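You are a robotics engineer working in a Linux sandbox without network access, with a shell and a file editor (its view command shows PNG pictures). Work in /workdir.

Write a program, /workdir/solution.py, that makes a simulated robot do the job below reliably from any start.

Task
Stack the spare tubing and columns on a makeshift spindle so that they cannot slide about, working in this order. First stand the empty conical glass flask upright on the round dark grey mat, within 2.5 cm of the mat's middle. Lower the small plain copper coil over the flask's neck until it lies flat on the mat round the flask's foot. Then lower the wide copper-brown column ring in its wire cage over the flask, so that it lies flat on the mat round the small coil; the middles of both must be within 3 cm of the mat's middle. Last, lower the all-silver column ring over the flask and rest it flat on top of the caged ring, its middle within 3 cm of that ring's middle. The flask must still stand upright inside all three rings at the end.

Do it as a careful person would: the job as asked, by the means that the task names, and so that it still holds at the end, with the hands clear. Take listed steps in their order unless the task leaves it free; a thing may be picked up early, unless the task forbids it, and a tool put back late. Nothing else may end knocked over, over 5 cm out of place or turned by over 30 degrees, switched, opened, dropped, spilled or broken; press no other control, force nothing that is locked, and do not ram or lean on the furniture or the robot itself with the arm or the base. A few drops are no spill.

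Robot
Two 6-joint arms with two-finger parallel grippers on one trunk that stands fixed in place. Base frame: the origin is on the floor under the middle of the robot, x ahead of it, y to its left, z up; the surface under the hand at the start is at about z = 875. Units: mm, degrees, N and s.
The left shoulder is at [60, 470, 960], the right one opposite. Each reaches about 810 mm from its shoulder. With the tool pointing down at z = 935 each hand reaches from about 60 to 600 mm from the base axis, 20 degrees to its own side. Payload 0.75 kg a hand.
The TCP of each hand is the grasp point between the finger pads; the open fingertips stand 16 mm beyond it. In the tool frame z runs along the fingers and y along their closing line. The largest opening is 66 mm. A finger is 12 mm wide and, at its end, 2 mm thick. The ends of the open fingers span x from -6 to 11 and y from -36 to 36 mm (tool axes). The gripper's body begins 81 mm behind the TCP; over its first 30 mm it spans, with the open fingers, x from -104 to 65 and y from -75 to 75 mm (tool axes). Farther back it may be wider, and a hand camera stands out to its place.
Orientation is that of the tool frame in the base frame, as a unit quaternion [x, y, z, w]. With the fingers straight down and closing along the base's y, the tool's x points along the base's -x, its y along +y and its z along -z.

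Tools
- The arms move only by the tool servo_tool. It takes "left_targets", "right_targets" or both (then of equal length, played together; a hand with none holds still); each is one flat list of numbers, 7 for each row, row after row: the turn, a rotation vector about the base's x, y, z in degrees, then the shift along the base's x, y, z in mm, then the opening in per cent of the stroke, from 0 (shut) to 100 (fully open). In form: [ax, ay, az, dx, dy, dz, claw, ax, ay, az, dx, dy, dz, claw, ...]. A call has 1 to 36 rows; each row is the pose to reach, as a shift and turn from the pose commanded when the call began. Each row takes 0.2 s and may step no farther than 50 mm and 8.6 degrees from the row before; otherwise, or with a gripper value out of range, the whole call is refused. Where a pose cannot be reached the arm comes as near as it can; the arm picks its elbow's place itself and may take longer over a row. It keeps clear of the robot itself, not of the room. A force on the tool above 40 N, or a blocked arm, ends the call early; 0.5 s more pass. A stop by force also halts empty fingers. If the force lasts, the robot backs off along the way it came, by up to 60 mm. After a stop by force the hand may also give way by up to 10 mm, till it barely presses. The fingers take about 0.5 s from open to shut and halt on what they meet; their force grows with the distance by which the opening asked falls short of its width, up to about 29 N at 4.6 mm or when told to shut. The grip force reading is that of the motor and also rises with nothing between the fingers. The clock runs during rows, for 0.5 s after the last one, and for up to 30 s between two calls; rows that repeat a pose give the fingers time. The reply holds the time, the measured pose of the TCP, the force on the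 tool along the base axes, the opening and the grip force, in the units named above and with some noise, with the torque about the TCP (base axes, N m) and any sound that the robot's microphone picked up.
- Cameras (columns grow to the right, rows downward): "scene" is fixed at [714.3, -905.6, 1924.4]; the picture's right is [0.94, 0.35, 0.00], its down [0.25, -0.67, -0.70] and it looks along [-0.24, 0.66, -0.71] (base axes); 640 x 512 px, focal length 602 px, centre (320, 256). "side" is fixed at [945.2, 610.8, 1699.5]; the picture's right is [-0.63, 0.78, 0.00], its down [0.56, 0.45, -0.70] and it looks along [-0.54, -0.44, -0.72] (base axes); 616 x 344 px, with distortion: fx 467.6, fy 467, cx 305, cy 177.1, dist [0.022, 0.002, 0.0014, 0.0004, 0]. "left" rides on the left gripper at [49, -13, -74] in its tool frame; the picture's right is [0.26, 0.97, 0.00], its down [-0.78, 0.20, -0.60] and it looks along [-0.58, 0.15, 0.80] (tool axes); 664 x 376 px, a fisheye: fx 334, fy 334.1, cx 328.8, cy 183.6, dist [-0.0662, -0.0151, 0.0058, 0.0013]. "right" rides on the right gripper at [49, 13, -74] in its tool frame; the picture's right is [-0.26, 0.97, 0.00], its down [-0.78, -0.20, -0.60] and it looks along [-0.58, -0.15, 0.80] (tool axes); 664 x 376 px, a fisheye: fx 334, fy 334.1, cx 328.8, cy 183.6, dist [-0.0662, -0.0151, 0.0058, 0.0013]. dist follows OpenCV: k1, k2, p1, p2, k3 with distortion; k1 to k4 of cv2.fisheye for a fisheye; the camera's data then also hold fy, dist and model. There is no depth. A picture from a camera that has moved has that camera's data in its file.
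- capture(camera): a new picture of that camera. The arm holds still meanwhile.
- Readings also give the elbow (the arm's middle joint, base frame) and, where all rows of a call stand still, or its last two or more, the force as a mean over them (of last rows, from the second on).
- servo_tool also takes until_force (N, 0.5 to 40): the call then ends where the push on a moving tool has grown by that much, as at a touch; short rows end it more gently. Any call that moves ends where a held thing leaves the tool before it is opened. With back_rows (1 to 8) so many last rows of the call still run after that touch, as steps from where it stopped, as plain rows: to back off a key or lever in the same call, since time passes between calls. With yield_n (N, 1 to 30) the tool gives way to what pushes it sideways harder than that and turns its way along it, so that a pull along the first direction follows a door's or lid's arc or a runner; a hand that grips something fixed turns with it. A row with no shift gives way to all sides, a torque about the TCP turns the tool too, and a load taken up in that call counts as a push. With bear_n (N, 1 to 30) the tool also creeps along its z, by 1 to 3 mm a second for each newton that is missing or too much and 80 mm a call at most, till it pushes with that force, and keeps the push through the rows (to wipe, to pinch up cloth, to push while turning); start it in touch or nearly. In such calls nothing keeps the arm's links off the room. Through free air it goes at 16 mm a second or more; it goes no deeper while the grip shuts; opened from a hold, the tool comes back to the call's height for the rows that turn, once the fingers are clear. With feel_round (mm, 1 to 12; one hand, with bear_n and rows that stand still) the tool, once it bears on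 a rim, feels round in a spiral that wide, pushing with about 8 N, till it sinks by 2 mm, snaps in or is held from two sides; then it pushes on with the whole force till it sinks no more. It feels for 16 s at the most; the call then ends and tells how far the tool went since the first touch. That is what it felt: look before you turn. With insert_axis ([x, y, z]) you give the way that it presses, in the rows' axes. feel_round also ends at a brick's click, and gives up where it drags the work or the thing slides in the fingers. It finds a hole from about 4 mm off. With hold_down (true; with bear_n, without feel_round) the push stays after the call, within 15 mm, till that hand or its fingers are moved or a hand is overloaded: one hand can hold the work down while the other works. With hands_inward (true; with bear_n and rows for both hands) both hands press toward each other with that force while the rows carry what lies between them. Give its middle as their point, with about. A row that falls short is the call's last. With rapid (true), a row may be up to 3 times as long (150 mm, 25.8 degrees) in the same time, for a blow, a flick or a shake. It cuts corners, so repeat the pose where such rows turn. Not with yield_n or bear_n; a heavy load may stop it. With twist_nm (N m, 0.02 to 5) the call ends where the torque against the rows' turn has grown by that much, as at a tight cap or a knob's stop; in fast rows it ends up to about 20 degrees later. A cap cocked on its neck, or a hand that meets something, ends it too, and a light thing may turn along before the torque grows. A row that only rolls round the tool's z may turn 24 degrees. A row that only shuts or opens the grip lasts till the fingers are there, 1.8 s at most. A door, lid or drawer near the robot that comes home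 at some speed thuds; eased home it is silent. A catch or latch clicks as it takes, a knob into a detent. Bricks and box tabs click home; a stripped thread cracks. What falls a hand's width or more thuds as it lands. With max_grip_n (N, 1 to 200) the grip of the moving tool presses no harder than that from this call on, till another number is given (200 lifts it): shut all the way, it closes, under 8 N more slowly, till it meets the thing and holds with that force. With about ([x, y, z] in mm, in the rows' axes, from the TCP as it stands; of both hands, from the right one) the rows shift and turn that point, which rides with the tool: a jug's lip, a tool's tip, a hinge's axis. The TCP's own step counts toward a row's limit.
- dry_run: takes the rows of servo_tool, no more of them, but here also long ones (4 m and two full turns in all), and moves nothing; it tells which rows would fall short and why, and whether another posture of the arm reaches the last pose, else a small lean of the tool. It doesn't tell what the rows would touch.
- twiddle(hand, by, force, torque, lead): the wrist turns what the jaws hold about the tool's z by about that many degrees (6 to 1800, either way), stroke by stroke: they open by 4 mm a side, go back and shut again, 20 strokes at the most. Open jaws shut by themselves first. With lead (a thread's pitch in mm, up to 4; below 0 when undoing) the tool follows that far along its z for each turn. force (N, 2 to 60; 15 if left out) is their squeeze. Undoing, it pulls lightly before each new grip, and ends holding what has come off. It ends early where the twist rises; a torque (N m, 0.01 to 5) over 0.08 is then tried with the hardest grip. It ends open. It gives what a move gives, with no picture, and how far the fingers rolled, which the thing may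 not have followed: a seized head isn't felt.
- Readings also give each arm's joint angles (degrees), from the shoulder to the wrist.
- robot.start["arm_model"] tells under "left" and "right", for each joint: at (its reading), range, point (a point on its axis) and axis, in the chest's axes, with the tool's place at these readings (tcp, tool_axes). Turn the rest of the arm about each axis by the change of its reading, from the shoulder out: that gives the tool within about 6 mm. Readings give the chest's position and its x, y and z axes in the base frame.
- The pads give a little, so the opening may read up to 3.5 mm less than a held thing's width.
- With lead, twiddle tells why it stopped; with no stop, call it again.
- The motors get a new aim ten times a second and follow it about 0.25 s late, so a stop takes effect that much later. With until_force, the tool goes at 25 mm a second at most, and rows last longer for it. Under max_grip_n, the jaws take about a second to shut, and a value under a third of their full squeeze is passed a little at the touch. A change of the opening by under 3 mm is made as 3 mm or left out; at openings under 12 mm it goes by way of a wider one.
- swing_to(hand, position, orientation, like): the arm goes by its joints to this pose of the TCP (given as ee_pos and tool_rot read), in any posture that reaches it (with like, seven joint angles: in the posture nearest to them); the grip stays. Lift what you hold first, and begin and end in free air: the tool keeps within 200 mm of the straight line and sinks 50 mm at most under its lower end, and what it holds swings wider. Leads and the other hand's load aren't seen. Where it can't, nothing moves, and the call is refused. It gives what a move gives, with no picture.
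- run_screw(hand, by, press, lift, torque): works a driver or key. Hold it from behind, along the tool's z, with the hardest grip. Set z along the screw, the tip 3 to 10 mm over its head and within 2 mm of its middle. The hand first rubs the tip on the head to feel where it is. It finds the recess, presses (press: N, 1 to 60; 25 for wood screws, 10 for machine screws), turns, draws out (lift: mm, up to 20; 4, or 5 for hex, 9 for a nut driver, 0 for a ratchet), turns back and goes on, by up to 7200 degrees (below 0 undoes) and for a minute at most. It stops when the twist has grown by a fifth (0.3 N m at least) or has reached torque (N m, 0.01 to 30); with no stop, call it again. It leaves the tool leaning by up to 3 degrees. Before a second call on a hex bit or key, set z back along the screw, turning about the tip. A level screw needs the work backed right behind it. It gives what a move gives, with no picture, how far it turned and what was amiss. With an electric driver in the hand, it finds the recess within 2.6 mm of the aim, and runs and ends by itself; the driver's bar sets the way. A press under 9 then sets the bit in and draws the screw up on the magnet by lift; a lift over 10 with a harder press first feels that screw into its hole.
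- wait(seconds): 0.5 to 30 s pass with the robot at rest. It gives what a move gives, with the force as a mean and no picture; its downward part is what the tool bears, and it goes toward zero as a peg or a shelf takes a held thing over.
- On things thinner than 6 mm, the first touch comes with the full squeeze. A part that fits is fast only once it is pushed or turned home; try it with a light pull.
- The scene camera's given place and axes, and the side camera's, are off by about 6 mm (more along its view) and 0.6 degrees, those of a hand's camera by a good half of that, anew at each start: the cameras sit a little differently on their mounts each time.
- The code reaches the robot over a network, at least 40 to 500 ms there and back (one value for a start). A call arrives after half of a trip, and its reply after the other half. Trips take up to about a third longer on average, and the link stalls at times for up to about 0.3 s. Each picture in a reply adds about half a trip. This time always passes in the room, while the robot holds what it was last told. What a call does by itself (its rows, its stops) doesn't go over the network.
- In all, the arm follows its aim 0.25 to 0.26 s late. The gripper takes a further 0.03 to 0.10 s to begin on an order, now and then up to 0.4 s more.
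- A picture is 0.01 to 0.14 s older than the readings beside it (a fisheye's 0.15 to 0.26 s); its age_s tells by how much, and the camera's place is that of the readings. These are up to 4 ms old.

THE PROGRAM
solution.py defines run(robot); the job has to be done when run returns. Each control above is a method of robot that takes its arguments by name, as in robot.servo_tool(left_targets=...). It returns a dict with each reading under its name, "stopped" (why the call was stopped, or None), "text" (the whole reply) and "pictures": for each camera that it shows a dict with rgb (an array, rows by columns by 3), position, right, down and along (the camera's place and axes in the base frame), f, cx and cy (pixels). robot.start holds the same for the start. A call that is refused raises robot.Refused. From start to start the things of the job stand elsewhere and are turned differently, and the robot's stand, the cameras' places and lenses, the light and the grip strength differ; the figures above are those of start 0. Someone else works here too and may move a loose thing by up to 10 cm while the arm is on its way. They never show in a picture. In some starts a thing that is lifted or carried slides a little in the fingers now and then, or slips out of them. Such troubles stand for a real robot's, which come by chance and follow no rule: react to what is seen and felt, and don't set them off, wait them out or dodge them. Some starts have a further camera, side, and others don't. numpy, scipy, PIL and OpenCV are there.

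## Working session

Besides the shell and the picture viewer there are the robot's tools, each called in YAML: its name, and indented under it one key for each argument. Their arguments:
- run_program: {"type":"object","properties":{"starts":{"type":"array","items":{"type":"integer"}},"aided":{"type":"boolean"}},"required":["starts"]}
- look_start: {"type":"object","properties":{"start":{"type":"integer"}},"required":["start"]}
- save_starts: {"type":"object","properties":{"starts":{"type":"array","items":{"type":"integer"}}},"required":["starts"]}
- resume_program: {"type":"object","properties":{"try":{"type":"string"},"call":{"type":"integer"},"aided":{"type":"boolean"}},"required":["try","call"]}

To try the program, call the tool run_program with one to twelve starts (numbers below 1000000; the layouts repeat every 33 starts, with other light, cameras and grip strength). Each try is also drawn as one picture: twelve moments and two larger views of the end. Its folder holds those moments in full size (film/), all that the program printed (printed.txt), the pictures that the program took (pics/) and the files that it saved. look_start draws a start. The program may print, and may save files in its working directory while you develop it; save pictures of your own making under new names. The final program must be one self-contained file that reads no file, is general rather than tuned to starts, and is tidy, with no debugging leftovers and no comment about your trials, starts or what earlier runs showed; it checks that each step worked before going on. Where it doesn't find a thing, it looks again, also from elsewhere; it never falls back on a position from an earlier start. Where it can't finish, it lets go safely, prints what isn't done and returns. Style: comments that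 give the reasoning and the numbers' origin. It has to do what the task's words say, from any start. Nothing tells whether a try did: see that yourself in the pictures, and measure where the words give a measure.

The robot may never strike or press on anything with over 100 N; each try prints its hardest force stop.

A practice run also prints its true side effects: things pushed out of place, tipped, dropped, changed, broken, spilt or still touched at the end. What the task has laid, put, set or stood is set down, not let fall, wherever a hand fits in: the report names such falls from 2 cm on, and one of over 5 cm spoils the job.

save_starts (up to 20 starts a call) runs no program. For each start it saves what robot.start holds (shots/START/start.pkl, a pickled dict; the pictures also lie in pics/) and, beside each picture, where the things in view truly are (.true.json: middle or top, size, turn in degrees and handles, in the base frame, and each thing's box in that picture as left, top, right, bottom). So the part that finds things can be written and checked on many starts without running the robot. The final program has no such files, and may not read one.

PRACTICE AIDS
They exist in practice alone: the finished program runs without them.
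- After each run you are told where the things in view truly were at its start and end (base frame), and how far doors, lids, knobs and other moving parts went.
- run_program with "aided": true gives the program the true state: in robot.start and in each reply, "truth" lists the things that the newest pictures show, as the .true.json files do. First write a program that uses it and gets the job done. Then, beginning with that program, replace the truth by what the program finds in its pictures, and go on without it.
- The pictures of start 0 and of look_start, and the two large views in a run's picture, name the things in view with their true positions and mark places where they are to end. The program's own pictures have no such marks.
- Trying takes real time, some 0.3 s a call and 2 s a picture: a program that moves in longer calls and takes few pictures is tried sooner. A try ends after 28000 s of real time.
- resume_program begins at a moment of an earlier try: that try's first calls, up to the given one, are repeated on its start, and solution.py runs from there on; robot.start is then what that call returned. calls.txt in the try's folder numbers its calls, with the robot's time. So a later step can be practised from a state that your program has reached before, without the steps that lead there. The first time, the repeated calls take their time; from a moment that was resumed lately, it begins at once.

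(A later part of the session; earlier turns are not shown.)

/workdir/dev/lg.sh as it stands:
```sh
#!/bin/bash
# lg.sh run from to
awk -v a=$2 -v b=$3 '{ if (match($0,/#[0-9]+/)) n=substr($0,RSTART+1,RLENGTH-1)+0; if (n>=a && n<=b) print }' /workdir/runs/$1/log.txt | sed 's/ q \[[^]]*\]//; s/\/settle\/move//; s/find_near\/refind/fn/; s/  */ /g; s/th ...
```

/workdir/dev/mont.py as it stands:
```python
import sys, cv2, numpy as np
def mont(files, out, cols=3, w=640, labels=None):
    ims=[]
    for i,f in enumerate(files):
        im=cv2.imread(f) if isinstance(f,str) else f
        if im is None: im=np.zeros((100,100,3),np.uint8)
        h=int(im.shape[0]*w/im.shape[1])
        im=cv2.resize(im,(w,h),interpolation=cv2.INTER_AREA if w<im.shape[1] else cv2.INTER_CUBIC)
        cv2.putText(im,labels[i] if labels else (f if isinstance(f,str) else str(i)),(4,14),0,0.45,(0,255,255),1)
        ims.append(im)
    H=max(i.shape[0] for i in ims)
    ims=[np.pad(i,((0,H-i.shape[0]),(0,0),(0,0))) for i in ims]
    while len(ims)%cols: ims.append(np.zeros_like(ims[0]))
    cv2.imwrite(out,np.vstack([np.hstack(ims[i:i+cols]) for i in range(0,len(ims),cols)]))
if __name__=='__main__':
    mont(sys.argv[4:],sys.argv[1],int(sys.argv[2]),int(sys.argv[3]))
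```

```bash
cd /workdir; python dev/rs.py 021 | cut -c1-420
```

```text
== 021_start47 ['#107', '189s']
   end: flask 1 coil 2 cage 4 silver 3 z [931, 886, 895, 929] tilt [0, 0, 0, 0]
   low: 15:ack/check_hold:flask 0.20/0.53; 106:ct/first_fault:silver 0.26/0.89; 106:ct/first_fault:mat 0.15/0.35
== 021_start53 ['#129', '252s']
   ** moved flask [505.0, 214.0, 928.0] -> [505.0, 279.0, 928.0] tilt 0 at call 5
   ** moved coil [354.0, 215.0, 883.0] -> [348.0, 216.0, 883.0] tilt 0 at call 39
   !! stack/travel the left arm was stopped: stopped in row 7 (left hand): the held thing left the tool; the commanded pose is now the measured one
   end: flask 1 coil 2 cage 4 silver 4 z [931, 886, 895, 929] tilt [0, 0, 0, 0]
   low: 6:tch/pick/sight:flask 0.05/1.00; 6:tch/pick/sight:flask 0.25/1.00; 72:ep/find_fallen:cage 0.05/0.70; 128:ct/first_fault:silver 0.22/0.85; 128:ct/first_fault:mat 0.21/0.25
== 021_start55 ['#135', '229s']
   ** moved coil [345.0, 78.0, 883.0] -> [393.0, 92.0, 883.0] tilt 0 at call 31
   ** moved coil [393.0, 92.0, 883.0] -> [430.0, 103.0, 883.0] tilt 0 at call 32
   ** moved coil [430.0, 103.0, 883.0] -> [435.0, 97.0, 883.0] tilt 0 at call 48
   ** moved silver [419.0, -478.0, 892.0] -> [415.0, -484.0, 892.0] tilt 0 at call 117
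   end: flask 2 coil 7 cage 9 silver 3 z [931, 886, 895, 929] tilt [0, 0, 0, 0]
   low: 134:ct/first_fault:cage 0.29/0.79; 134:ct/first_fault:silver 0.20/0.75; 134:ct/first_fault:mat 0.10/0.42
== 021_start56 ['#110', '214s']
   ** moved coil [350.0, 150.0, 883.0] -> [338.0, 150.0, 883.0] tilt 1 at call 37
   ** moved cage [447.0, 332.0, 892.0] -> [444.0, 326.0, 894.0] tilt 1 at call 62
   end: flask 1 coil 4 cage 6 silver 3 z [931, 886, 895, 929] tilt [0, 0, 0, 0]
   low: 94:ick/check_hold:silver 0.18/0.55; 96:ack/check_hold:silver 0.15/0.53; 96:ack/check_hold:silver 0.27/0.57; 99:ack/check_hold:silver 0.28/0.57; 109:ct/first_fault:silver 0.21/0.80; 109:ct/first_fault:mat 0.10/0.43
== 021_start57 ['#197', '396s']
   ** moved coil [318.0, 94.0, 883.0] -> [307.0, 96.0, 883.0] tilt 0 at call 61
   !! fetch/put_on_bench/travel the left arm was stopped: stopped in row 13 (left hand): the held thing left the tool; the commanded pose is now the measured one
   !! stack/travel the right arm was stopped: stopped in row 5 (right hand): the held thing left the tool; the commanded pose is now the measured one
   ** moved cage [410.0, 70.0, 892.0] -> [403.0, 72.0, 893.0] tilt 0 at call 154
   end: flask 4 coil 10 cage 6 silver 2 z [931, 886, 895, 929] tilt [0, 0, 0, 0]
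   low: 98:ep/find_fallen:cage 0.02/0.93; 98:ep/find_fallen:cage 0.02/0.93; 181:ick/check_hold:silver 0.20/0.52; 183:ack/check_hold:silver 0.22/0.53; 183:ack/check_hold:silver 0.23/0.53; 186:ack/check_hold:silver 0.19/0.51; 186:ack/check_hold:silver 0.18/0.52; 196:ct/first_fault:cage 0.27/0.76; 196:ct/first_fault:silver 0.24/0.74; 196:ct/first_fault:mat 0.11/0.45
== 021_start58 ['#110', '201s']
   ** moved coil [385.0, 173.0, 883.0] -> [375.0, 178.0, 883.0] tilt 0 at call 39
   ** moved cage [450.0, 463.0, 892.0] -> [442.0, 460.0, 892.0] tilt 0 at call 64
   ** moved silver [392.0, -295.0, 892.0] -> [387.0, -286.0, 893.0] tilt 1 at call 92
   end: flask 4 coil 9 cage 9 silver 2 z [931, 886, 895, 929] tilt [0, 0, 0, 0]
   low: 109:ct/first_fault:mat 0.50/0.23
== 021_start59 ['#114', '188s']
   ** moved coil [427.0, 208.0, 883.0] -> [385.0, 185.0, 883.0] tilt 0 at call 29
   ** moved coil [380.0, 183.0, 883.0] -> [371.0, 178.0, 883.0] tilt 0 at call 31
   ** moved coil [371.0, 178.0, 883.0] -> [362.0, 180.0, 884.0] tilt 1 at call 43
   ** moved cage [427.0, 429.0, 892.0] -> [423.0, 424.0, 892.0] tilt 0 at call 70
   end: flask 9 coil 10 cage 12 silver 4 z [931, 886, 895, 929] tilt [0, 0, 0, 0]
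   low: 113:ct/first_fault:silver 0.24/0.98
== 021_start60 ['#134', '224s']
   ** moved coil [322.0, 195.0, 883.0] -> [322.0, 204.0, 884.0] tilt 1 at call 38
   ** moved cage [377.0, 393.0, 892.0] -> [371.0, 395.0, 892.0] tilt 0 at call 86
   ** moved silver [412.0, -462.0, 892.0] -> [416.0, -459.0, 896.0] tilt 3 at call 117
   end: flask 2 coil 3 cage 6 silver 4 z [931, 886, 895, 929] tilt [0, 0, 0, 0]
   low: 55:tch/pick/sight:coil 0.11/0.47; 55:tch/pick/sight:coil 0.04/0.94; 133:ct/first_fault:cage 0.29/0.86; 133:ct/first_fault:silver 0.27/0.78; 133:ct/first_fault:mat 0.11/0.43
```

```bash
cd /workdir; cat dev/grip.py; dev/lg.sh 021_start56 26 40 200; dev/lg.sh 021_start56 88 101 200
```

```text
import sys; sys.path.insert(0,'dev')
from base import *
from mont import mont
L=pickle.load(open('runs/004_start0/log.pkl','rb'))
G=[e for e in L if e['tag']=='gripper'][1:]
ims=[]
for e,ax in zip(G[1:4],[1,0,1]):
    c=Cam(e['pic']);p=np.array(e['read']['left_ee_pos']);R=Rot.from_quat(e['read']['left_tool_rot']).as_matrix()
    print('cam in tool',(c.p-p)@R)
    u,v=np.meshgrid(np.arange(-130,130,0.4),np.arange(-140,50,0.4))
    P=p+u[...,None]*R[:,ax]+v[...,None]*R[:,2]
    uv=c.proj(P).astype(np.float32)
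    im=cv2.remap(c.rgb[:,:,::-1],uv[...,0],uv[...,1],cv2.INTER_CUBIC)
    im=(255*(im/255.)**0.6).astype(np.uint8)
    for k in range(-120,130,20):
        x=int((k+130)/0.4); cv2.line(im,(x,0),(x,im.shape[0]),(0,160,0) if k else (0,0,255),1)
    for k in range(-140,50,20):
        y=int((k+140)/0.4); cv2.line(im,(0,y),(im.shape[1],y),(0,160,0) if k else (0,0,255),1)
    ims.append(im)
mont(ims,'dev/m1.png',3,650)
 fit#26 stack/inspect/first_fault/fn flask [427.5 -53.6 875.6] d[-2.7 1.1 -2.6] tilt [0.6 0.7] m 0.38 s 1.00 true-off [-2.5 2.4 -2.4] t0
 fit#26 stack/inspect/first_fault/fn mat [428.9 -58.2 875.4] d[-1.1 -2.5 2.8] tilt [ 0.6 -0.9] m 0.48 s 0.77 true-off [-0.1 -1.2 0.9] t0
#27 64s fetch/pick/move l n9 [ 323.2 198. 1044.8] F [ 7.4 -13.1 1.9] w 37.8 0.1 flask:430,-56,878,t0 coil:350,150,875,t0 
 fit#28 fetch/pick/sight/fn coil [352. 152.3 876.4] d[12.2 4.3 1.4] tilt [0. 0.1] m 0.50 s 0.70 true-off [2. 2.3 1.4] t0
#29 67s fetch/pick l n6 [334. 203.7 942.2] F [-0.9 -1.8 6.4] w 37.8 0.1 flask:430,-56,878,t0 coil:350,150,875,t0 
 fit#30 fetch/pick/sight/fn coil [351.6 151.5 875. ] d[-0.7 -0.6 -1.1] tilt [ 0.2 -1.5] m 0.51 s 0.67 true-off [1.6 1.5 0. ] t0
#31 70s fetch/pick l n5 [332.7 201.5 896. ] F [ 1.7 -2.3 6.5] w 37.8 0.0 flask:430,-56,878,t0 coil:350,150,875,t0 
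 fit#32 fetch/pick/sight/fn coil [350.5 151.2 875.1] d[ 0.6 -0. 0.3] tilt [-0.4 -0.6] m 0.50 s 0.67 true-off [0.5 1.2 0.1] t0
#33 72s fetch/pick/feel_down/move l n2 [334.3 200.2 893.1] F [-0.1 -1.6 5.9] w 37.8 0.0 flask:430,-56,878,t0 coil:350,150,875,t0 
#34 73s fetch/pick/feel_down/move l n2 [335.5 199.8 889.8] F [ 1.6 -1.2 6. ] w 37.8 0.1 flask:430,-56,878,t0 coil:350,150,875,t0 
#35 75s fetch/pick/feel_down/move l n2 [335.3 199.8 889.6] F [ 1.1 -0.5 10. ] w 37.8 0.1 flask:430,-56,878,t0 coil:350,150,875,t0 
#36 76s fetch/pick/move l n2 [333.8 200. 890. ] F [ 5.1 -10.6 -4.6] w 38.0 0.4 flask:430,-56,878,t0 coil:350,150,875,t0 
** moved coil [350.0, 150.0, 883.0] -> [338.0, 150.0, 883.0] tilt 1 at call 37
#37 78s fetch/pick/grip l n3 [333. 199.5 890.1] F [ 4.9 -9.6 -0.4] w 5.8 28.5 flask:430,-56,878,t0 coil:338,150,875,t1 
#38 79s fetch/pick/move l n3 [331. 201.7 899. ] F [ 2.1 -0.4 -12.4] w 5.8 28.4 flask:430,-56,878,t0 coil:336,152,883,t1 
 fit#39 fetch/pick/check_hold coil [336. 153. 883.8] d[-11.5 -0.2 0.5] tilt [-0.1 0.2] m 0.54 s 0.41 true-off [-0. 1. -0.2] t1
#40 84s stack/travel l n17 [ 414. 24.5 1025. ] F [-11.6 18.7 -7.4] w 5.8 27.6 flask:430,-56,878,t0 coil:398,-23,1009,t1 
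 fit#88 fetch/pick/sight/fn silver [ 369. -363.2 876.8] d[-1.7 -1.1 1.8] tilt [ 1.7 -1.6] m 0.36 s 0.62 true-off [2. 0.8 1.8] t0
#89 172s fetch/pick r n5 [ 288.1 -348.6 899. ] F [1.9 3.3 6.3] w 38.0 0.1 flask:430,-56,878,t0 silver:367,-364,875,t0 
 fit#90 fetch/pick/sight/fn silver [ 368.1 -364.6 873.9] d[ 1. 0.7 -1.2] tilt [-0.7 -0.5] m 0.38 s 0.60 true-off [ 1.1 -0.6 -1.1] t0
#91 174s fetch/pick r n2 [ 289.9 -347. 896.6] F [-7.9 -9.1 0.6] w 38.0 0.1 flask:430,-56,878,t0 silver:367,-364,875,t0 
#92 176s fetch/pick/grip r n3 [ 290.1 -346.1 896.3] F [-6.9 -9.3 0.4] w 10.8 28.3 flask:430,-56,878,t0 silver:366,-364,875,t0 
#93 177s fetch/pick/move r n3 [ 290.6 -344.9 910.1] F [ 0.3 -0.2 -10.2] w 10.8 27.5 flask:430,-56,878,t0 silver:366,-363,888,t0 
 fit#94 fetch/pick/check_hold silver [ 366.8 -363.9 883. ] d[-1.7 -2.1 -3.6] tilt [-3.4 1.8] m 0.18 s 0.55 true-off [ 0.8 -0.9 -6. ] t0
 fit#94 fetch/pick/check_hold silver [ 367.2 -362.7 887.7] d[-1.2 -0.9 1. ] tilt [-0.1 -0. ] m 0.33 s 0.56 true-off [ 1.2 0.3 -1.3] t0
#95 185s stack/travel r n26 [ 339.2 -162.7 1034.4] F [ -7.3 -12.5 -4.1] w 10.7 27.5 flask:430,-56,878,t0 silver:358,-88,1009,t2 
 fit#96 stack/check_hold silver [ 357.6 -87.9 1009. ] d[-0.1 -1.4 -2.3] tilt [-2.4 -0.2] m 0.15 s 0.53 true-off [-0.4 0.1 -4. ] t2
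 fit#96 stack/check_hold silver [ 363.3 -84.2 1007.4] d[ 5.6 2.3 -3.9] tilt [2.1 3.2] m 0.27 s 0.57 true-off [ 5.3 3.8 -5.6] t2
 fit#96 stack/fn flask [429.6 -56.8 871.7] d[-0.5 -1.4 -4.2] tilt [-2.3 0.4] m 0.51 s 1.00 true-off [-0.4 -0.8 -6.3] t0
 fit#96 stack/aim/refind cage [428.1 -46.2 876.6] d[-2.8 4.2 -0.2] tilt [ 0.7 -0.9] m 0.42 s 0.48 true-off [ 0.1 5.8 -1.4] t0
#97 189s stack/carry r n4 [ 402.7 -123.2 1022.4] F [ -8.8 -15.9 -7. ] w 10.7 27.6 flask:430,-56,878,t0 silver:421,-49,992,t3 
#98 191s stack/carry r n5 [ 402.3 -126.8 965.6] F [1.6 2.4 4.9] w 10.7 27.6 flask:430,-56,878,t0 silver:422,-53,933,t4 
 fit#99 stack/check_hold silver [427.5 -49.8 936.8] d[-0.4 -0.3 0.1] tilt [-0.1 0.1] m 0.28 s 0.57 true-off [ 5.5 3.2 -2.2] t4
 fit#99 stack/aim/refind cage [428.2 -48.4 874.6] d[-2.7 1.9 -2.2] tilt [ 0.6 -1.1] m 0.52 s 0.36 true-off [ 0.2 3.6 -3.4] t0
#100 194s stack/set_down/carry r n3 [ 402.8 -125.9 948.6] F [2. 3.1 4.9] w 10.7 28.1 flask:430,-56,878,t0 silver:422,-52,917,t4 
#101 196s stack/set_down/feel_down/move r n2 [ 403.1 -125.4 944.5] F [1. 2.8 4.7] w 10.7 28.2 flask:430,-56,878,t0 silver:423,-52,913,t4 
```

```bash
cd /workdir; python - <<'EOF'
import cv2,numpy as np
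fs=['021_start47/ov/015.jpg','021_start56/ov/094.jpg','021_start56/ov/096.jpg','021_start57/ov/186.jpg']
im=[cv2.resize(cv2.imread('runs/'+f),None,fx=0.8,fy=0.8,interpolation=cv2.INTER_AREA) for f in fs]
cv2.imwrite('dev/m1.png',np.vstack([np.hstack(im[:2]),np.hstack(im[2:])]))
EOF
```

```text
(no output)
```

View /workdir/dev/m1.png

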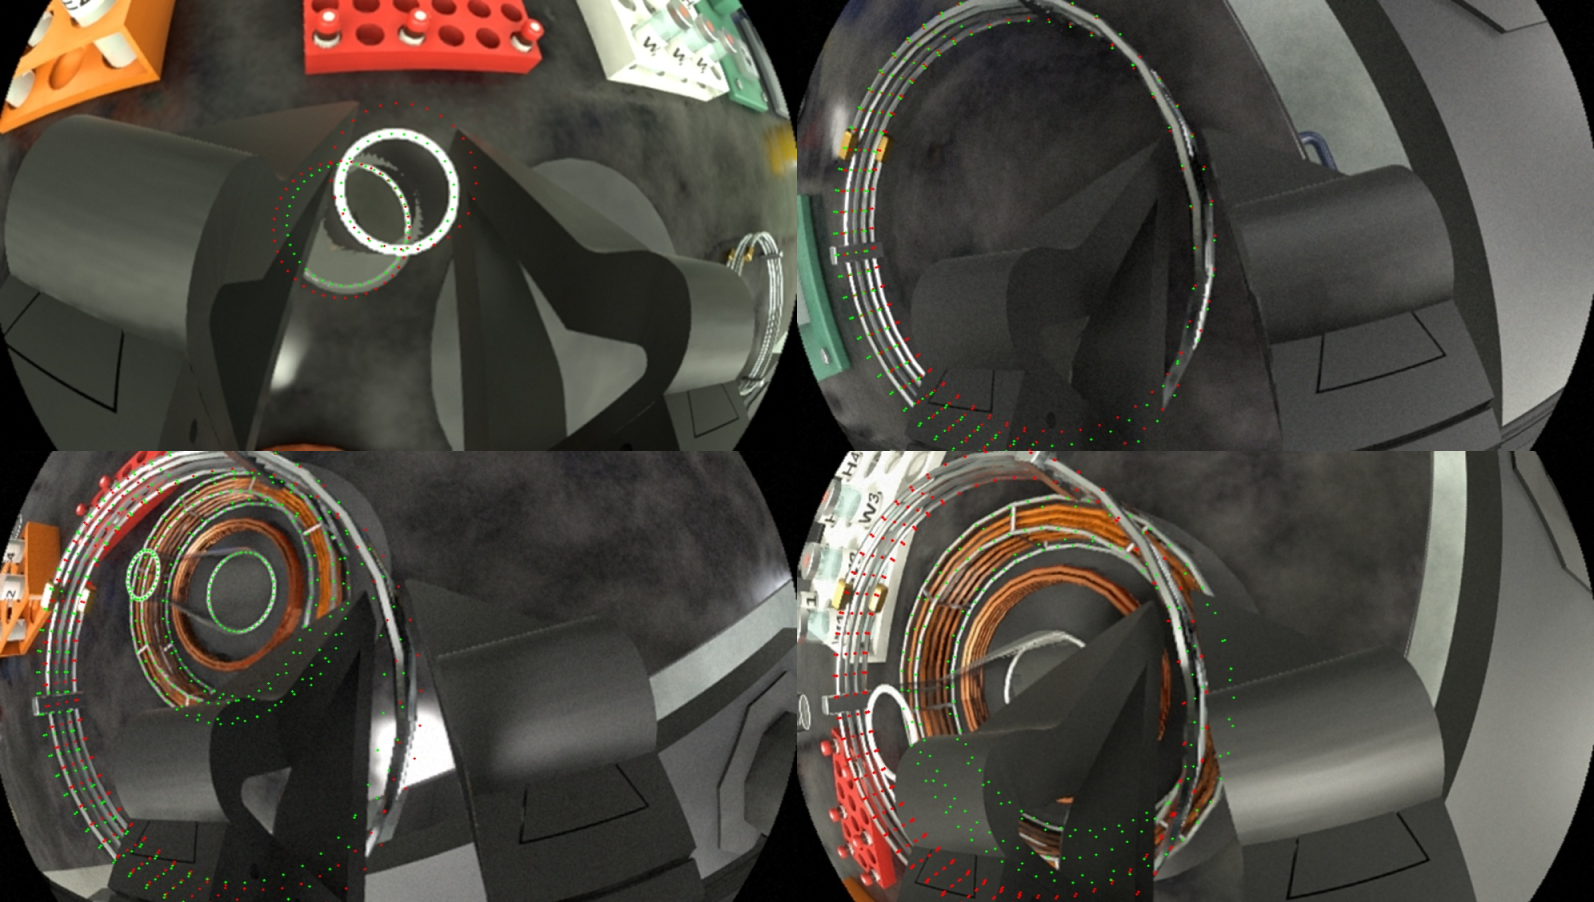

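run_program:
  starts: [61,62,63,64,65,66,67,68,69,70,71,72]
  aided: true

```text
start 61: the program ran to its end; ended at 234 s after 133 calls; force stops 0; side effects: none; picture: runs/022_start61/film.png
truly, at the start (base frame, mm): conical flask middle [455.0, 144.0, 928.0], turned -87.0 degrees; mouse mat middle [390.0, 0.0, 876.0], turned -90.0 degrees; tubing coil middle [309.0, 171.0, 883.0], turned 107.0 degrees; capillary column middle [382.0, 383.0, 892.0], turned -174.0 degrees; packed column middle [387.0, -342.0, 892.0], turned 102.0 degrees; centrifuge tube middle [594.0, 258.0, 938.0], turned -90.0 degrees; crimp cap middle [580.0, -80.0, 958.0], turned -90.0 degrees; centrifuge tube middle [594.0, 362.0, 938.0], turned -90.0 degrees; crimp cap middle [580.0, -120.0, 958.0], turned -90.0 degrees; autosampler vial middle [568.0, 25.0, 896.0], turned -90.0 degrees; headspace vial middle [580.0, -80.0, 918.0], turned -90.0 degrees; crimp cap middle [580.0, -160.0, 958.0], turned -90.0 degrees; headspace vial middle [580.0, -120.0, 918.0], turned -90.0 degrees; autosampler vial middle [568.0, 91.0, 896.0], turned -90.0 degrees; headspace vial middle [580.0, -160.0, 918.0], turned -90.0 degrees; centrifuge tube middle [646.0, 258.0, 938.0], turned -90.0 degrees
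truly, at the end (base frame, mm): conical flask middle [391.0, -2.0, 931.0], turned -117.0 degrees; mouse mat middle [390.0, 0.0, 876.0], turned -90.0 degrees; tubing coil middle [390.0, 1.0, 886.0], turned 74.0 degrees; capillary column middle [388.0, 1.0, 895.0], turned 90.0 degrees; packed column middle [390.0, 4.0, 929.0], turned -177.0 degrees; crimping ram middle [630.0, -360.0, 1028.0], slid to -0.0 (shut 0.0, open 45.0); centrifuge tube middle [594.0, 362.0, 938.0], turned -90.0 degrees; crimping press lever middle [633.0, -405.0, 1242.0], turned to -0.0 degrees (shut 0.0, open 65.0); vortex mixer speed dial middle [595.0, 558.0, 911.0], turned to 0.0 degrees (shut 0.0, open 240.0); sample reader scan key middle [593.0, -618.0, 898.0], slid to -0.0 (shut 0.0, open 2.0); marker pen middle [555.0, 660.0, 884.0], turned -86.0 degrees; centrifuge tube middle [646.0, 362.0, 938.0], turned -90.0 degrees; centrifuge tube middle [594.0, 258.0, 938.0], turned -90.0 degrees; bench cloth middle [377.0, -782.0, 876.0], its own corners [[266.0, -668.0, 876.0], [261.0, -885.0, 877.0], [481.0, -892.0, 876.0], [486.0, -674.0, 877.0]], 100% lying open; tube rack middle [620.0, 310.0, 905.0], turned -90.0 degrees; block heater power switch middle [574.0, 720.0, 919.0], turned to -0.0 degrees (shut 0.0, open 20.0)
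truly, parts that move: crimping ram slides from 0 (shut) to 45 (open) mm: -0 at the start, -0 to -0 on the way, -0 at the end; crimping press lever turns from 0 (shut) to 65 (open) degrees: -0 at the start, -0 to -0 on the way, -0 at the end; sample reader scan key slides from 0 (shut) to 2 (open) mm: -0 at the start, -0 to -0 on the way, -0 at the end; vortex mixer speed dial turns from 0 (shut) to 240 (open) degrees: 0 at the start, 0 to 0 on the way, 0 at the end; sample prep upper drawer slides from 0 (shut) to 360 (open) mm: 0 at the start, 0 to 0 on the way, 0 at the end; sample prep lower drawer slides from 0 (shut) to 360 (open) mm: 0 at the start, 0 to 0 on the way, 0 at the end; block heater power switch turns from 0 (shut) to 20 (open) degrees: -0 at the start, -0 to -0 on the way, -0 at the end; vortex mixer cup slides from 0 (shut) to 3 (open) mm: -0 at the start, -0 to -0 on the way, -0 at the end
Setback: the left arm was stopped: stopped in row 9 (left hand): the held thing left the tool; the commanded pose is now the measured one
The stack stands.

start 62: the program ran to its end; ended at 256 s after 160 calls; force stops 0; side effects: none; picture: runs/022_start62/film.png
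truly, at the start (base frame, mm): conical flask middle [555.0, 81.0, 928.0], turned -104.0 degrees; mouse mat middle [443.0, -152.0, 876.0], turned -175.0 degrees; tubing coil middle [380.0, 88.0, 883.0], turned -33.0 degrees; capillary column middle [432.0, 277.0, 892.0], turned -167.0 degrees; packed column middle [401.0, -380.0, 892.0], turned -178.0 degrees; centrifuge tube middle [644.0, 158.0, 938.0], turned -90.0 degrees; centrifuge tube middle [644.0, 262.0, 938.0], turned -90.0 degrees; autosampler vial middle [618.0, 35.0, 896.0], turned -90.0 degrees; crimp cap middle [630.0, -180.0, 958.0], turned -90.0 degrees; autosampler vial middle [618.0, -9.0, 896.0], turned -90.0 degrees; tube rack middle [670.0, 210.0, 905.0], turned -90.0 degrees; autosampler vial middle [618.0, -75.0, 896.0], turned -90.0 degrees; crimp cap middle [630.0, -220.0, 958.0], turned -90.0 degrees; centrifuge tube middle [696.0, 158.0, 938.0], turned -90.0 degrees; headspace vial middle [630.0, -180.0, 918.0], turned -90.0 degrees; autosampler vial middle [662.0, 35.0, 896.0], turned -90.0 degrees
truly, at the end (base frame, mm): conical flask middle [443.0, -151.0, 931.0], turned -129.0 degrees; mouse mat middle [443.0, -152.0, 876.0], turned -175.0 degrees; tubing coil middle [433.0, -149.0, 886.0], turned -60.0 degrees; capillary column middle [433.0, -147.0, 895.0], turned 138.0 degrees; packed column middle [435.0, -142.0, 929.0], turned -115.0 degrees; crimping ram middle [680.0, -460.0, 1028.0], slid to -0.0 (shut 0.0, open 45.0); marker pen middle [605.0, 560.0, 884.0], turned -86.0 degrees; vortex mixer speed dial middle [645.0, 458.0, 911.0], turned to 0.0 degrees (shut 0.0, open 240.0); crimping press lever middle [683.0, -505.0, 1242.0], turned to -0.0 degrees (shut 0.0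, open 65.0); block heater power switch middle [624.0, 620.0, 919.0], turned to -0.0 degrees (shut 0.0, open 20.0); crimp cap middle [630.0, -260.0, 958.0], turned -90.0 degrees; block heater heat dial middle [614.0, 668.0, 917.0], turned to 0.0 degrees (shut 0.0, open 270.0); headspace vial middle [630.0, -260.0, 918.0], turned -90.0 degrees; centrifuge tube middle [644.0, 262.0, 938.0], turned -90.0 degrees; vial upper drawer middle [490.0, -365.0, 734.0], slid to 0.0 (shut 0.0, open 360.0); crimp cap middle [630.0, -220.0, 958.0], turned -90.0 degrees
truly, parts that move: crimping ram slides from 0 (shut) to 45 (open) mm: -0 at the start, -0 to -0 on the way, -0 at the end; crimping press lever turns from 0 (shut) to 65 (open) degrees: -0 at the start, -0 to -0 on the way, -0 at the end; vortex mixer speed dial turns from 0 (shut) to 240 (open) degrees: 0 at the start, 0 to 0 on the way, 0 at the end; block heater power switch turns from 0 (shut) to 20 (open) degrees: -0 at the start, -0 to -0 on the way, -0 at the end; block heater heat dial turns from 0 (shut) to 270 (open) degrees: 0 at the start, 0 to 0 on the way, 0 at the end; sample prep upper drawer slides from 0 (shut) to 360 (open) mm: 0 at the start, 0 to 0 on the way, 0 at the end; vial upper drawer slides from 0 (shut) to 360 (open) mm: 0 at the start, 0 to 0 on the way, 0 at the end; vial lower drawer slides from 0 (shut) to 360 (open) mm: 0 at the start, 0 to 0 on the way, 0 at the end
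The stack stands.

start 63: the program ran to its end; ended at 238 s after 132 calls; force stops 0; side effects: none; picture: runs/022_start63/film.png
truly, at the start (base frame, mm): conical flask middle [474.0, 158.0, 928.0], turned 16.0 degrees; mouse mat middle [328.0, -8.0, 876.0], turned 1.0 degrees; tubing coil middle [337.0, 185.0, 883.0], turned 173.0 degrees; capillary column middle [434.0, 448.0, 892.0], turned 24.0 degrees; packed column middle [407.0, -254.0, 892.0], turned -145.0 degrees; crimp cap middle [580.0, -80.0, 958.0], turned -90.0 degrees; crimp cap middle [580.0, -120.0, 958.0], turned -90.0 degrees; centrifuge tube middle [594.0, 362.0, 938.0], turned -90.0 degrees; headspace vial middle [580.0, -80.0, 918.0], turned -90.0 degrees; centrifuge tube middle [594.0, 258.0, 938.0], turned -90.0 degrees; autosampler vial middle [568.0, 25.0, 896.0], turned -90.0 degrees; crimp cap middle [580.0, -160.0, 958.0], turned -90.0 degrees; headspace vial middle [580.0, -120.0, 918.0], turned -90.0 degrees; headspace vial middle [580.0, -160.0, 918.0], turned -90.0 degrees; autosampler vial middle [568.0, 91.0, 896.0], turned -90.0 degrees; centrifuge tube middle [646.0, 362.0, 938.0], turned -90.0 degrees
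truly, at the end (base frame, mm): conical flask middle [331.0, -6.0, 931.0], turned -14.0 degrees; mouse mat middle [329.0, -6.0, 876.0], turned 1.0 degrees; tubing coil middle [329.0, -2.0, 886.0], turned 106.0 degrees; capillary column middle [327.0, -2.0, 895.0], turned -65.0 degrees; packed column middle [329.0, -1.0, 929.0], turned -85.0 degrees; centrifuge tube middle [594.0, 362.0, 938.0], turned -90.0 degrees; crimping ram middle [630.0, -360.0, 1028.0], slid to -0.0 (shut 0.0, open 45.0); crimping press lever middle [633.0, -405.0, 1242.0], turned to -0.0 degrees (shut 0.0, open 65.0); vortex mixer speed dial middle [595.0, 558.0, 911.0], turned to 0.0 degrees (shut 0.0, open 240.0); sample reader scan key middle [593.0, -618.0, 898.0], slid to -0.0 (shut 0.0, open 2.0); marker pen middle [555.0, 660.0, 884.0], turned -86.0 degrees; centrifuge tube middle [646.0, 362.0, 938.0], turned -90.0 degrees; centrifuge tube middle [594.0, 258.0, 938.0], turned -90.0 degrees; bench cloth middle [377.0, -782.0, 876.0], its own corners [[266.0, -668.0, 876.0], [261.0, -885.0, 877.0], [481.0, -892.0, 876.0], [486.0, -674.0, 877.0]], 100% lying open; tube rack middle [620.0, 310.0, 905.0], turned -90.0 degrees; block heater power switch middle [574.0, 720.0, 919.0], turned to -0.0 degrees (shut 0.0, open 20.0)
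truly, parts that move: crimping press lever turns from 0 (shut) to 65 (open) degrees: -0 at the start, -0 to -0 on the way, -0 at the end; vortex mixer speed dial turns from 0 (shut) to 240 (open) degrees: 0 at the start, 0 to 0 on the way, 0 at the end; sample prep upper drawer slides from 0 (shut) to 360 (open) mm: 0 at the start, 0 to 0 on the way, 0 at the end; block heater power switch turns from 0 (shut) to 20 (open) degrees: -0 at the start, -0 to -0 on the way, -0 at the end; vortex mixer cup slides from 0 (shut) to 3 (open) mm: -0 at the start, -0 to -0 on the way, -0 at the end; crimping ram slides from 0 (shut) to 45 (open) mm: -0 at the start, -0 to -0 on the way, -0 at the end; sample reader scan key slides from 0 (shut) to 2 (open) mm: -0 at the start, -0 to -0 on the way, -0 at the end; vial upper drawer slides from 0 (shut) to 360 (open) mm: 0 at the start, 0 to 0 on the way, 0 at the end
Setback: the left arm was stopped: stopped in row 12 (left hand): the held thing left the tool; the commanded pose is now the measured one
The stack stands.

start 64: the program ran to its end; ended at 256 s after 131 calls; force stops 0; side effects: none; picture: runs/022_start64/film.png
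truly, at the start (base frame, mm): conical flask middle [513.0, 117.0, 928.0], turned 82.0 degrees; mouse mat middle [379.0, -118.0, 876.0], turned -104.0 degrees; tubing coil middle [372.0, 84.0, 883.0], turned -73.0 degrees; capillary column middle [389.0, 405.0, 892.0], turned 173.0 degrees; packed column middle [332.0, -418.0, 892.0], turned -77.0 degrees; centrifuge tube middle [594.0, 262.0, 938.0], turned -90.0 degrees; centrifuge tube middle [594.0, 158.0, 938.0], turned -90.0 degrees; tube rack middle [620.0, 210.0, 905.0], turned -90.0 degrees; centrifuge tube middle [646.0, 262.0, 938.0], turned -90.0 degrees; centrifuge tube middle [646.0, 158.0, 938.0], turned -90.0 degrees; autosampler vial middle [568.0, 35.0, 896.0], turned -90.0 degrees; autosampler vial middle [568.0, -75.0, 896.0], turned -90.0 degrees; crimp cap middle [580.0, -180.0, 958.0], turned -90.0 degrees; autosampler vial middle [568.0, -9.0, 896.0], turned -90.0 degrees; crimp cap middle [580.0, -220.0, 958.0], turned -90.0 degrees; headspace vial middle [580.0, -180.0, 918.0], turned -90.0 degrees
truly, at the end (base frame, mm): conical flask middle [379.0, -120.0, 931.0], turned 52.0 degrees; mouse mat middle [379.0, -121.0, 876.0], turned -105.0 degrees; tubing coil middle [374.0, -124.0, 886.0], turned -65.0 degrees; capillary column middle [372.0, -125.0, 895.0], turned 105.0 degrees; packed column middle [373.0, -124.0, 929.0], turned -4.0 degrees; crimping ram middle [630.0, -460.0, 1028.0], slid to -0.0 (shut 0.0, open 45.0); marker pen middle [555.0, 560.0, 884.0], turned -86.0 degrees; crimping press lever middle [633.0, -505.0, 1242.0], turned to -0.0 degrees (shut 0.0, open 65.0); vortex mixer speed dial middle [595.0, 458.0, 911.0], turned to 0.0 degrees (shut 0.0, open 240.0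); crimp cap middle [580.0, -260.0, 958.0], turned -90.0 degrees; block heater heat dial middle [564.0, 668.0, 917.0], turned to 0.0 degrees (shut 0.0, open 270.0); headspace vial middle [580.0, -260.0, 918.0], turned -90.0 degrees; centrifuge tube middle [594.0, 262.0, 938.0], turned -90.0 degrees; crimp cap middle [580.0, -220.0, 958.0], turned -90.0 degrees; vial upper drawer middle [440.0, -365.0, 734.0], slid to 0.0 (shut 0.0, open 360.0); vortex mixer cup middle [700.0, 430.0, 973.0], slid to -0.0 (shut 0.0, open 3.0)
truly, parts that move: crimping ram slides from 0 (shut) to 45 (open) mm: -0 at the start, -0 to -0 on the way, -0 at the end; crimping press lever turns from 0 (shut) to 65 (open) degrees: -0 at the start, -0 to -0 on the way, -0 at the end; vortex mixer speed dial turns from 0 (shut) to 240 (open) degrees: 0 at the start, 0 to 0 on the way, 0 at the end; block heater heat dial turns from 0 (shut) to 270 (open) degrees: 0 at the start, 0 to 0 on the way, 0 at the end; sample prep upper drawer slides from 0 (shut) to 360 (open) mm: 0 at the start, 0 to 0 on the way, 0 at the end; vial upper drawer slides from 0 (shut) to 360 (open) mm: 0 at the start, 0 to 0 on the way, 0 at the end; block heater power switch turns from 0 (shut) to 20 (open) degrees: -0 at the start, -0 to -0 on the way, -0 at the end; vortex mixer cup slides from 0 (shut) to 3 (open) mm: -0 at the start, -0 to -0 on the way, -0 at the end
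The stack stands.

start 65: the program ran to its end; ended at 184 s after 116 calls; force stops 0; side effects: none; picture: runs/022_start65/film.png
truly, at the start (base frame, mm): conical flask middle [505.0, 221.0, 928.0], turned 150.0 degrees; mouse mat middle [406.0, -14.0, 876.0], turned 3.0 degrees; tubing coil middle [345.0, 180.0, 883.0], turned -34.0 degrees; capillary column middle [438.0, 432.0, 892.0], turned 25.0 degrees; packed column middle [407.0, -348.0, 892.0], turned -143.0 degrees; centrifuge tube middle [594.0, 362.0, 938.0], turned -90.0 degrees; centrifuge tube middle [594.0, 258.0, 938.0], turned -90.0 degrees; centrifuge tube middle [646.0, 362.0, 938.0], turned -90.0 degrees; tube rack middle [620.0, 310.0, 905.0], turned -90.0 degrees; centrifuge tube middle [646.0, 258.0, 938.0], turned -90.0 degrees; vortex mixer speed dial middle [595.0, 558.0, 911.0], turned to 0.0 degrees (shut 0.0, open 240.0); crimp cap middle [580.0, -80.0, 958.0], turned -90.0 degrees; crimp cap middle [580.0, -120.0, 958.0], turned -90.0 degrees; vortex mixer cup middle [700.0, 530.0, 973.0], slid to -0.0 (shut 0.0, open 3.0); headspace vial middle [580.0, -80.0, 918.0], turned -90.0 degrees; autosampler vial middle [568.0, 135.0, 896.0], turned -90.0 degrees
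truly, at the end (base frame, mm): conical flask middle [407.0, -13.0, 931.0], turned 90.0 degrees; mouse mat middle [406.0, -14.0, 876.0], turned 3.0 degrees; tubing coil middle [404.0, -13.0, 886.0], turned -90.0 degrees; capillary column middle [403.0, -12.0, 895.0], turned -72.0 degrees; packed column middle [406.0, -11.0, 929.0], turned -61.0 degrees; crimping ram middle [630.0, -360.0, 1028.0], slid to -0.0 (shut 0.0, open 45.0); centrifuge tube middle [594.0, 362.0, 938.0], turned -90.0 degrees; crimping press lever middle [633.0, -405.0, 1242.0], turned to -0.0 degrees (shut 0.0, open 65.0); vortex mixer speed dial middle [595.0, 558.0, 911.0], turned to 0.0 degrees (shut 0.0, open 240.0); sample reader scan key middle [593.0, -618.0, 898.0], slid to -0.0 (shut 0.0, open 2.0); marker pen middle [555.0, 660.0, 884.0], turned -86.0 degrees; centrifuge tube middle [646.0, 362.0, 938.0], turned -90.0 degrees; centrifuge tube middle [594.0, 258.0, 938.0], turned -90.0 degrees; bench cloth middle [377.0, -782.0, 876.0], its own corners [[266.0, -668.0, 876.0], [261.0, -885.0, 877.0], [481.0, -892.0, 876.0], [486.0, -674.0, 877.0]], 100% lying open; tube rack middle [620.0, 310.0, 905.0], turned -90.0 degrees; vortex mixer cup middle [700.0, 530.0, 973.0], slid to -0.0 (shut 0.0, open 3.0)
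truly, parts that move: vortex mixer speed dial turns from 0 (shut) to 240 (open) degrees: 0 at the start, 0 to 0 on the way, 0 at the end; vortex mixer cup slides from 0 (shut) to 3 (open) mm: -0 at the start, -0 to -0 on the way, -0 at the end; crimping ram slides from 0 (shut) to 45 (open) mm: -0 at the start, -0 to -0 on the way, -0 at the end; crimping press lever turns from 0 (shut) to 65 (open) degrees: -0 at the start, -0 to -0 on the way, -0 at the end; sample reader scan key slides from 0 (shut) to 2 (open) mm: -0 at the start, -0 to -0 on the way, -0 at the end; sample prep upper drawer slides from 0 (shut) to 360 (open) mm: 0 at the start, 0 to 0 on the way, 0 at the end; block heater power switch turns from 0 (shut) to 20 (open) degrees: -0 at the start, -0 to -0 on the way, -0 at the end; block heater heat dial turns from 0 (shut) to 270 (open) degrees: 0 at the start, 0 to 0 on the way, 0 at the end
The stack stands.

start 66: the program ran to its end; ended at 241 s after 155 calls; force stops 0; side effects: mouse mat was pushed out of place; picture: runs/022_start66/film.png
truly, at the start (base frame, mm): conical flask middle [512.0, 204.0, 928.0], turned -55.0 degrees; mouse mat middle [442.0, -16.0, 876.0], turned 180.0 degrees; tubing coil middle [324.0, 204.0, 883.0], turned 119.0 degrees; capillary column middle [409.0, 518.0, 892.0], turned 163.0 degrees; packed column middle [437.0, -353.0, 892.0], turned -100.0 degrees; crimping ram middle [630.0, -360.0, 1028.0], slid to -0.0 (shut 0.0, open 45.0); centrifuge tube middle [594.0, 362.0, 938.0], turned -90.0 degrees; sample reader scan key middle [593.0, -618.0, 898.0], slid to -0.0 (shut 0.0, open 2.0); centrifuge tube middle [594.0, 258.0, 938.0], turned -90.0 degrees; centrifuge tube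 middle [646.0, 362.0, 938.0], turned -90.0 degrees; crimping press lever middle [633.0, -405.0, 1242.0], turned to -0.0 degrees (shut 0.0, open 65.0); tube rack middle [620.0, 310.0, 905.0], turned -90.0 degrees; centrifuge tube middle [646.0, 258.0, 938.0], turned -90.0 degrees; vortex mixer speed dial middle [595.0, 558.0, 911.0], turned to 0.0 degrees (shut 0.0, open 240.0); sample reader middle [665.0, -580.0, 950.0], turned -90.0 degrees; bench cloth middle [377.0, -782.0, 876.0], its own corners [[266.0, -668.0, 876.0], [261.0, -885.0, 877.0], [481.0, -892.0, 876.0], [486.0, -674.0, 877.0]], 100% lying open
truly, at the end (base frame, mm): conical flask middle [398.0, -118.0, 931.0], turned -114.0 degrees; mouse mat middle [399.0, -118.0, 876.0], turned -158.0 degrees; tubing coil middle [395.0, -118.0, 886.0], turned 81.0 degrees; capillary column middle [395.0, -119.0, 895.0], turned 86.0 degrees; packed column middle [396.0, -118.0, 929.0], turned -64.0 degrees; crimping ram middle [630.0, -360.0, 1028.0], slid to -0.0 (shut 0.0, open 45.0); centrifuge tube middle [594.0, 362.0, 938.0], turned -90.0 degrees; crimping press lever middle [633.0, -405.0, 1242.0], turned to -0.0 degrees (shut 0.0, open 65.0); vortex mixer speed dial middle [595.0, 558.0, 911.0], turned to 0.0 degrees (shut 0.0, open 240.0); sample reader scan key middle [593.0, -618.0, 898.0], slid to -0.0 (shut 0.0, open 2.0); marker pen middle [555.0, 660.0, 884.0], turned -86.0 degrees; centrifuge tube middle [646.0, 362.0, 938.0], turned -90.0 degrees; centrifuge tube middle [594.0, 258.0, 938.0], turned -90.0 degrees; bench cloth middle [377.0, -782.0, 876.0], its own corners [[266.0, -668.0, 876.0], [261.0, -885.0, 877.0], [481.0, -892.0, 876.0], [486.0, -674.0, 877.0]], 100% lying open; sample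 prep upper drawer middle [440.0, 510.0, 734.0], slid to 0.0 (shut 0.0, open 360.0); tube rack middle [620.0, 310.0, 905.0], turned -90.0 degrees
truly, parts that move: crimping ram slides from 0 (shut) to 45 (open) mm: -0 at the start, -0 to -0 on the way, -0 at the end; sample reader scan key slides from 0 (shut) to 2 (open) mm: -0 at the start, -0 to -0 on the way, -0 at the end; crimping press lever turns from 0 (shut) to 65 (open) degrees: -0 at the start, -0 to -0 on the way, -0 at the end; vortex mixer speed dial turns from 0 (shut) to 240 (open) degrees: 0 at the start, 0 to 0 on the way, 0 at the end; vortex mixer cup slides from 0 (shut) to 3 (open) mm: -0 at the start, -0 to -0 on the way, -0 at the end; sample prep upper drawer slides from 0 (shut) to 360 (open) mm: 0 at the start, 0 to 0 on the way, 0 at the end; block heater power switch turns from 0 (shut) to 20 (open) degrees: -0 at the start, -0 to -0 on the way, -0 at the end; block heater heat dial turns from 0 (shut) to 270 (open) degrees: 0 at the start, 0 to 0 on the way, 0 at the end
The stack stands.

start 67: the program ran to its end; ended at 222 s after 106 calls; force stops 0; side effects: none; picture: runs/022_start67/film.png
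truly, at the start (base frame, mm): conical flask middle [473.0, 232.0, 928.0], turned 56.0 degrees; mouse mat middle [390.0, 0.0, 876.0], turned -90.0 degrees; tubing coil middle [330.0, 180.0, 883.0], turned 74.0 degrees; capillary column middle [447.0, 455.0, 892.0], turned -90.0 degrees; packed column middle [399.0, -282.0, 892.0], turned -58.0 degrees; crimp cap middle [580.0, -80.0, 958.0], turned -90.0 degrees; crimp cap middle [580.0, -120.0, 958.0], turned -90.0 degrees; headspace vial middle [580.0, -80.0, 918.0], turned -90.0 degrees; centrifuge tube middle [594.0, 258.0, 938.0], turned -90.0 degrees; crimp cap middle [580.0, -160.0, 958.0], turned -90.0 degrees; autosampler vial middle [568.0, 25.0, 896.0], turned -90.0 degrees; headspace vial middle [580.0, -120.0, 918.0], turned -90.0 degrees; centrifuge tube middle [594.0, 362.0, 938.0], turned -90.0 degrees; headspace vial middle [580.0, -160.0, 918.0], turned -90.0 degrees; autosampler vial middle [568.0, 91.0, 896.0], turned -90.0 degrees; autosampler vial middle [568.0, 135.0, 896.0], turned -90.0 degrees
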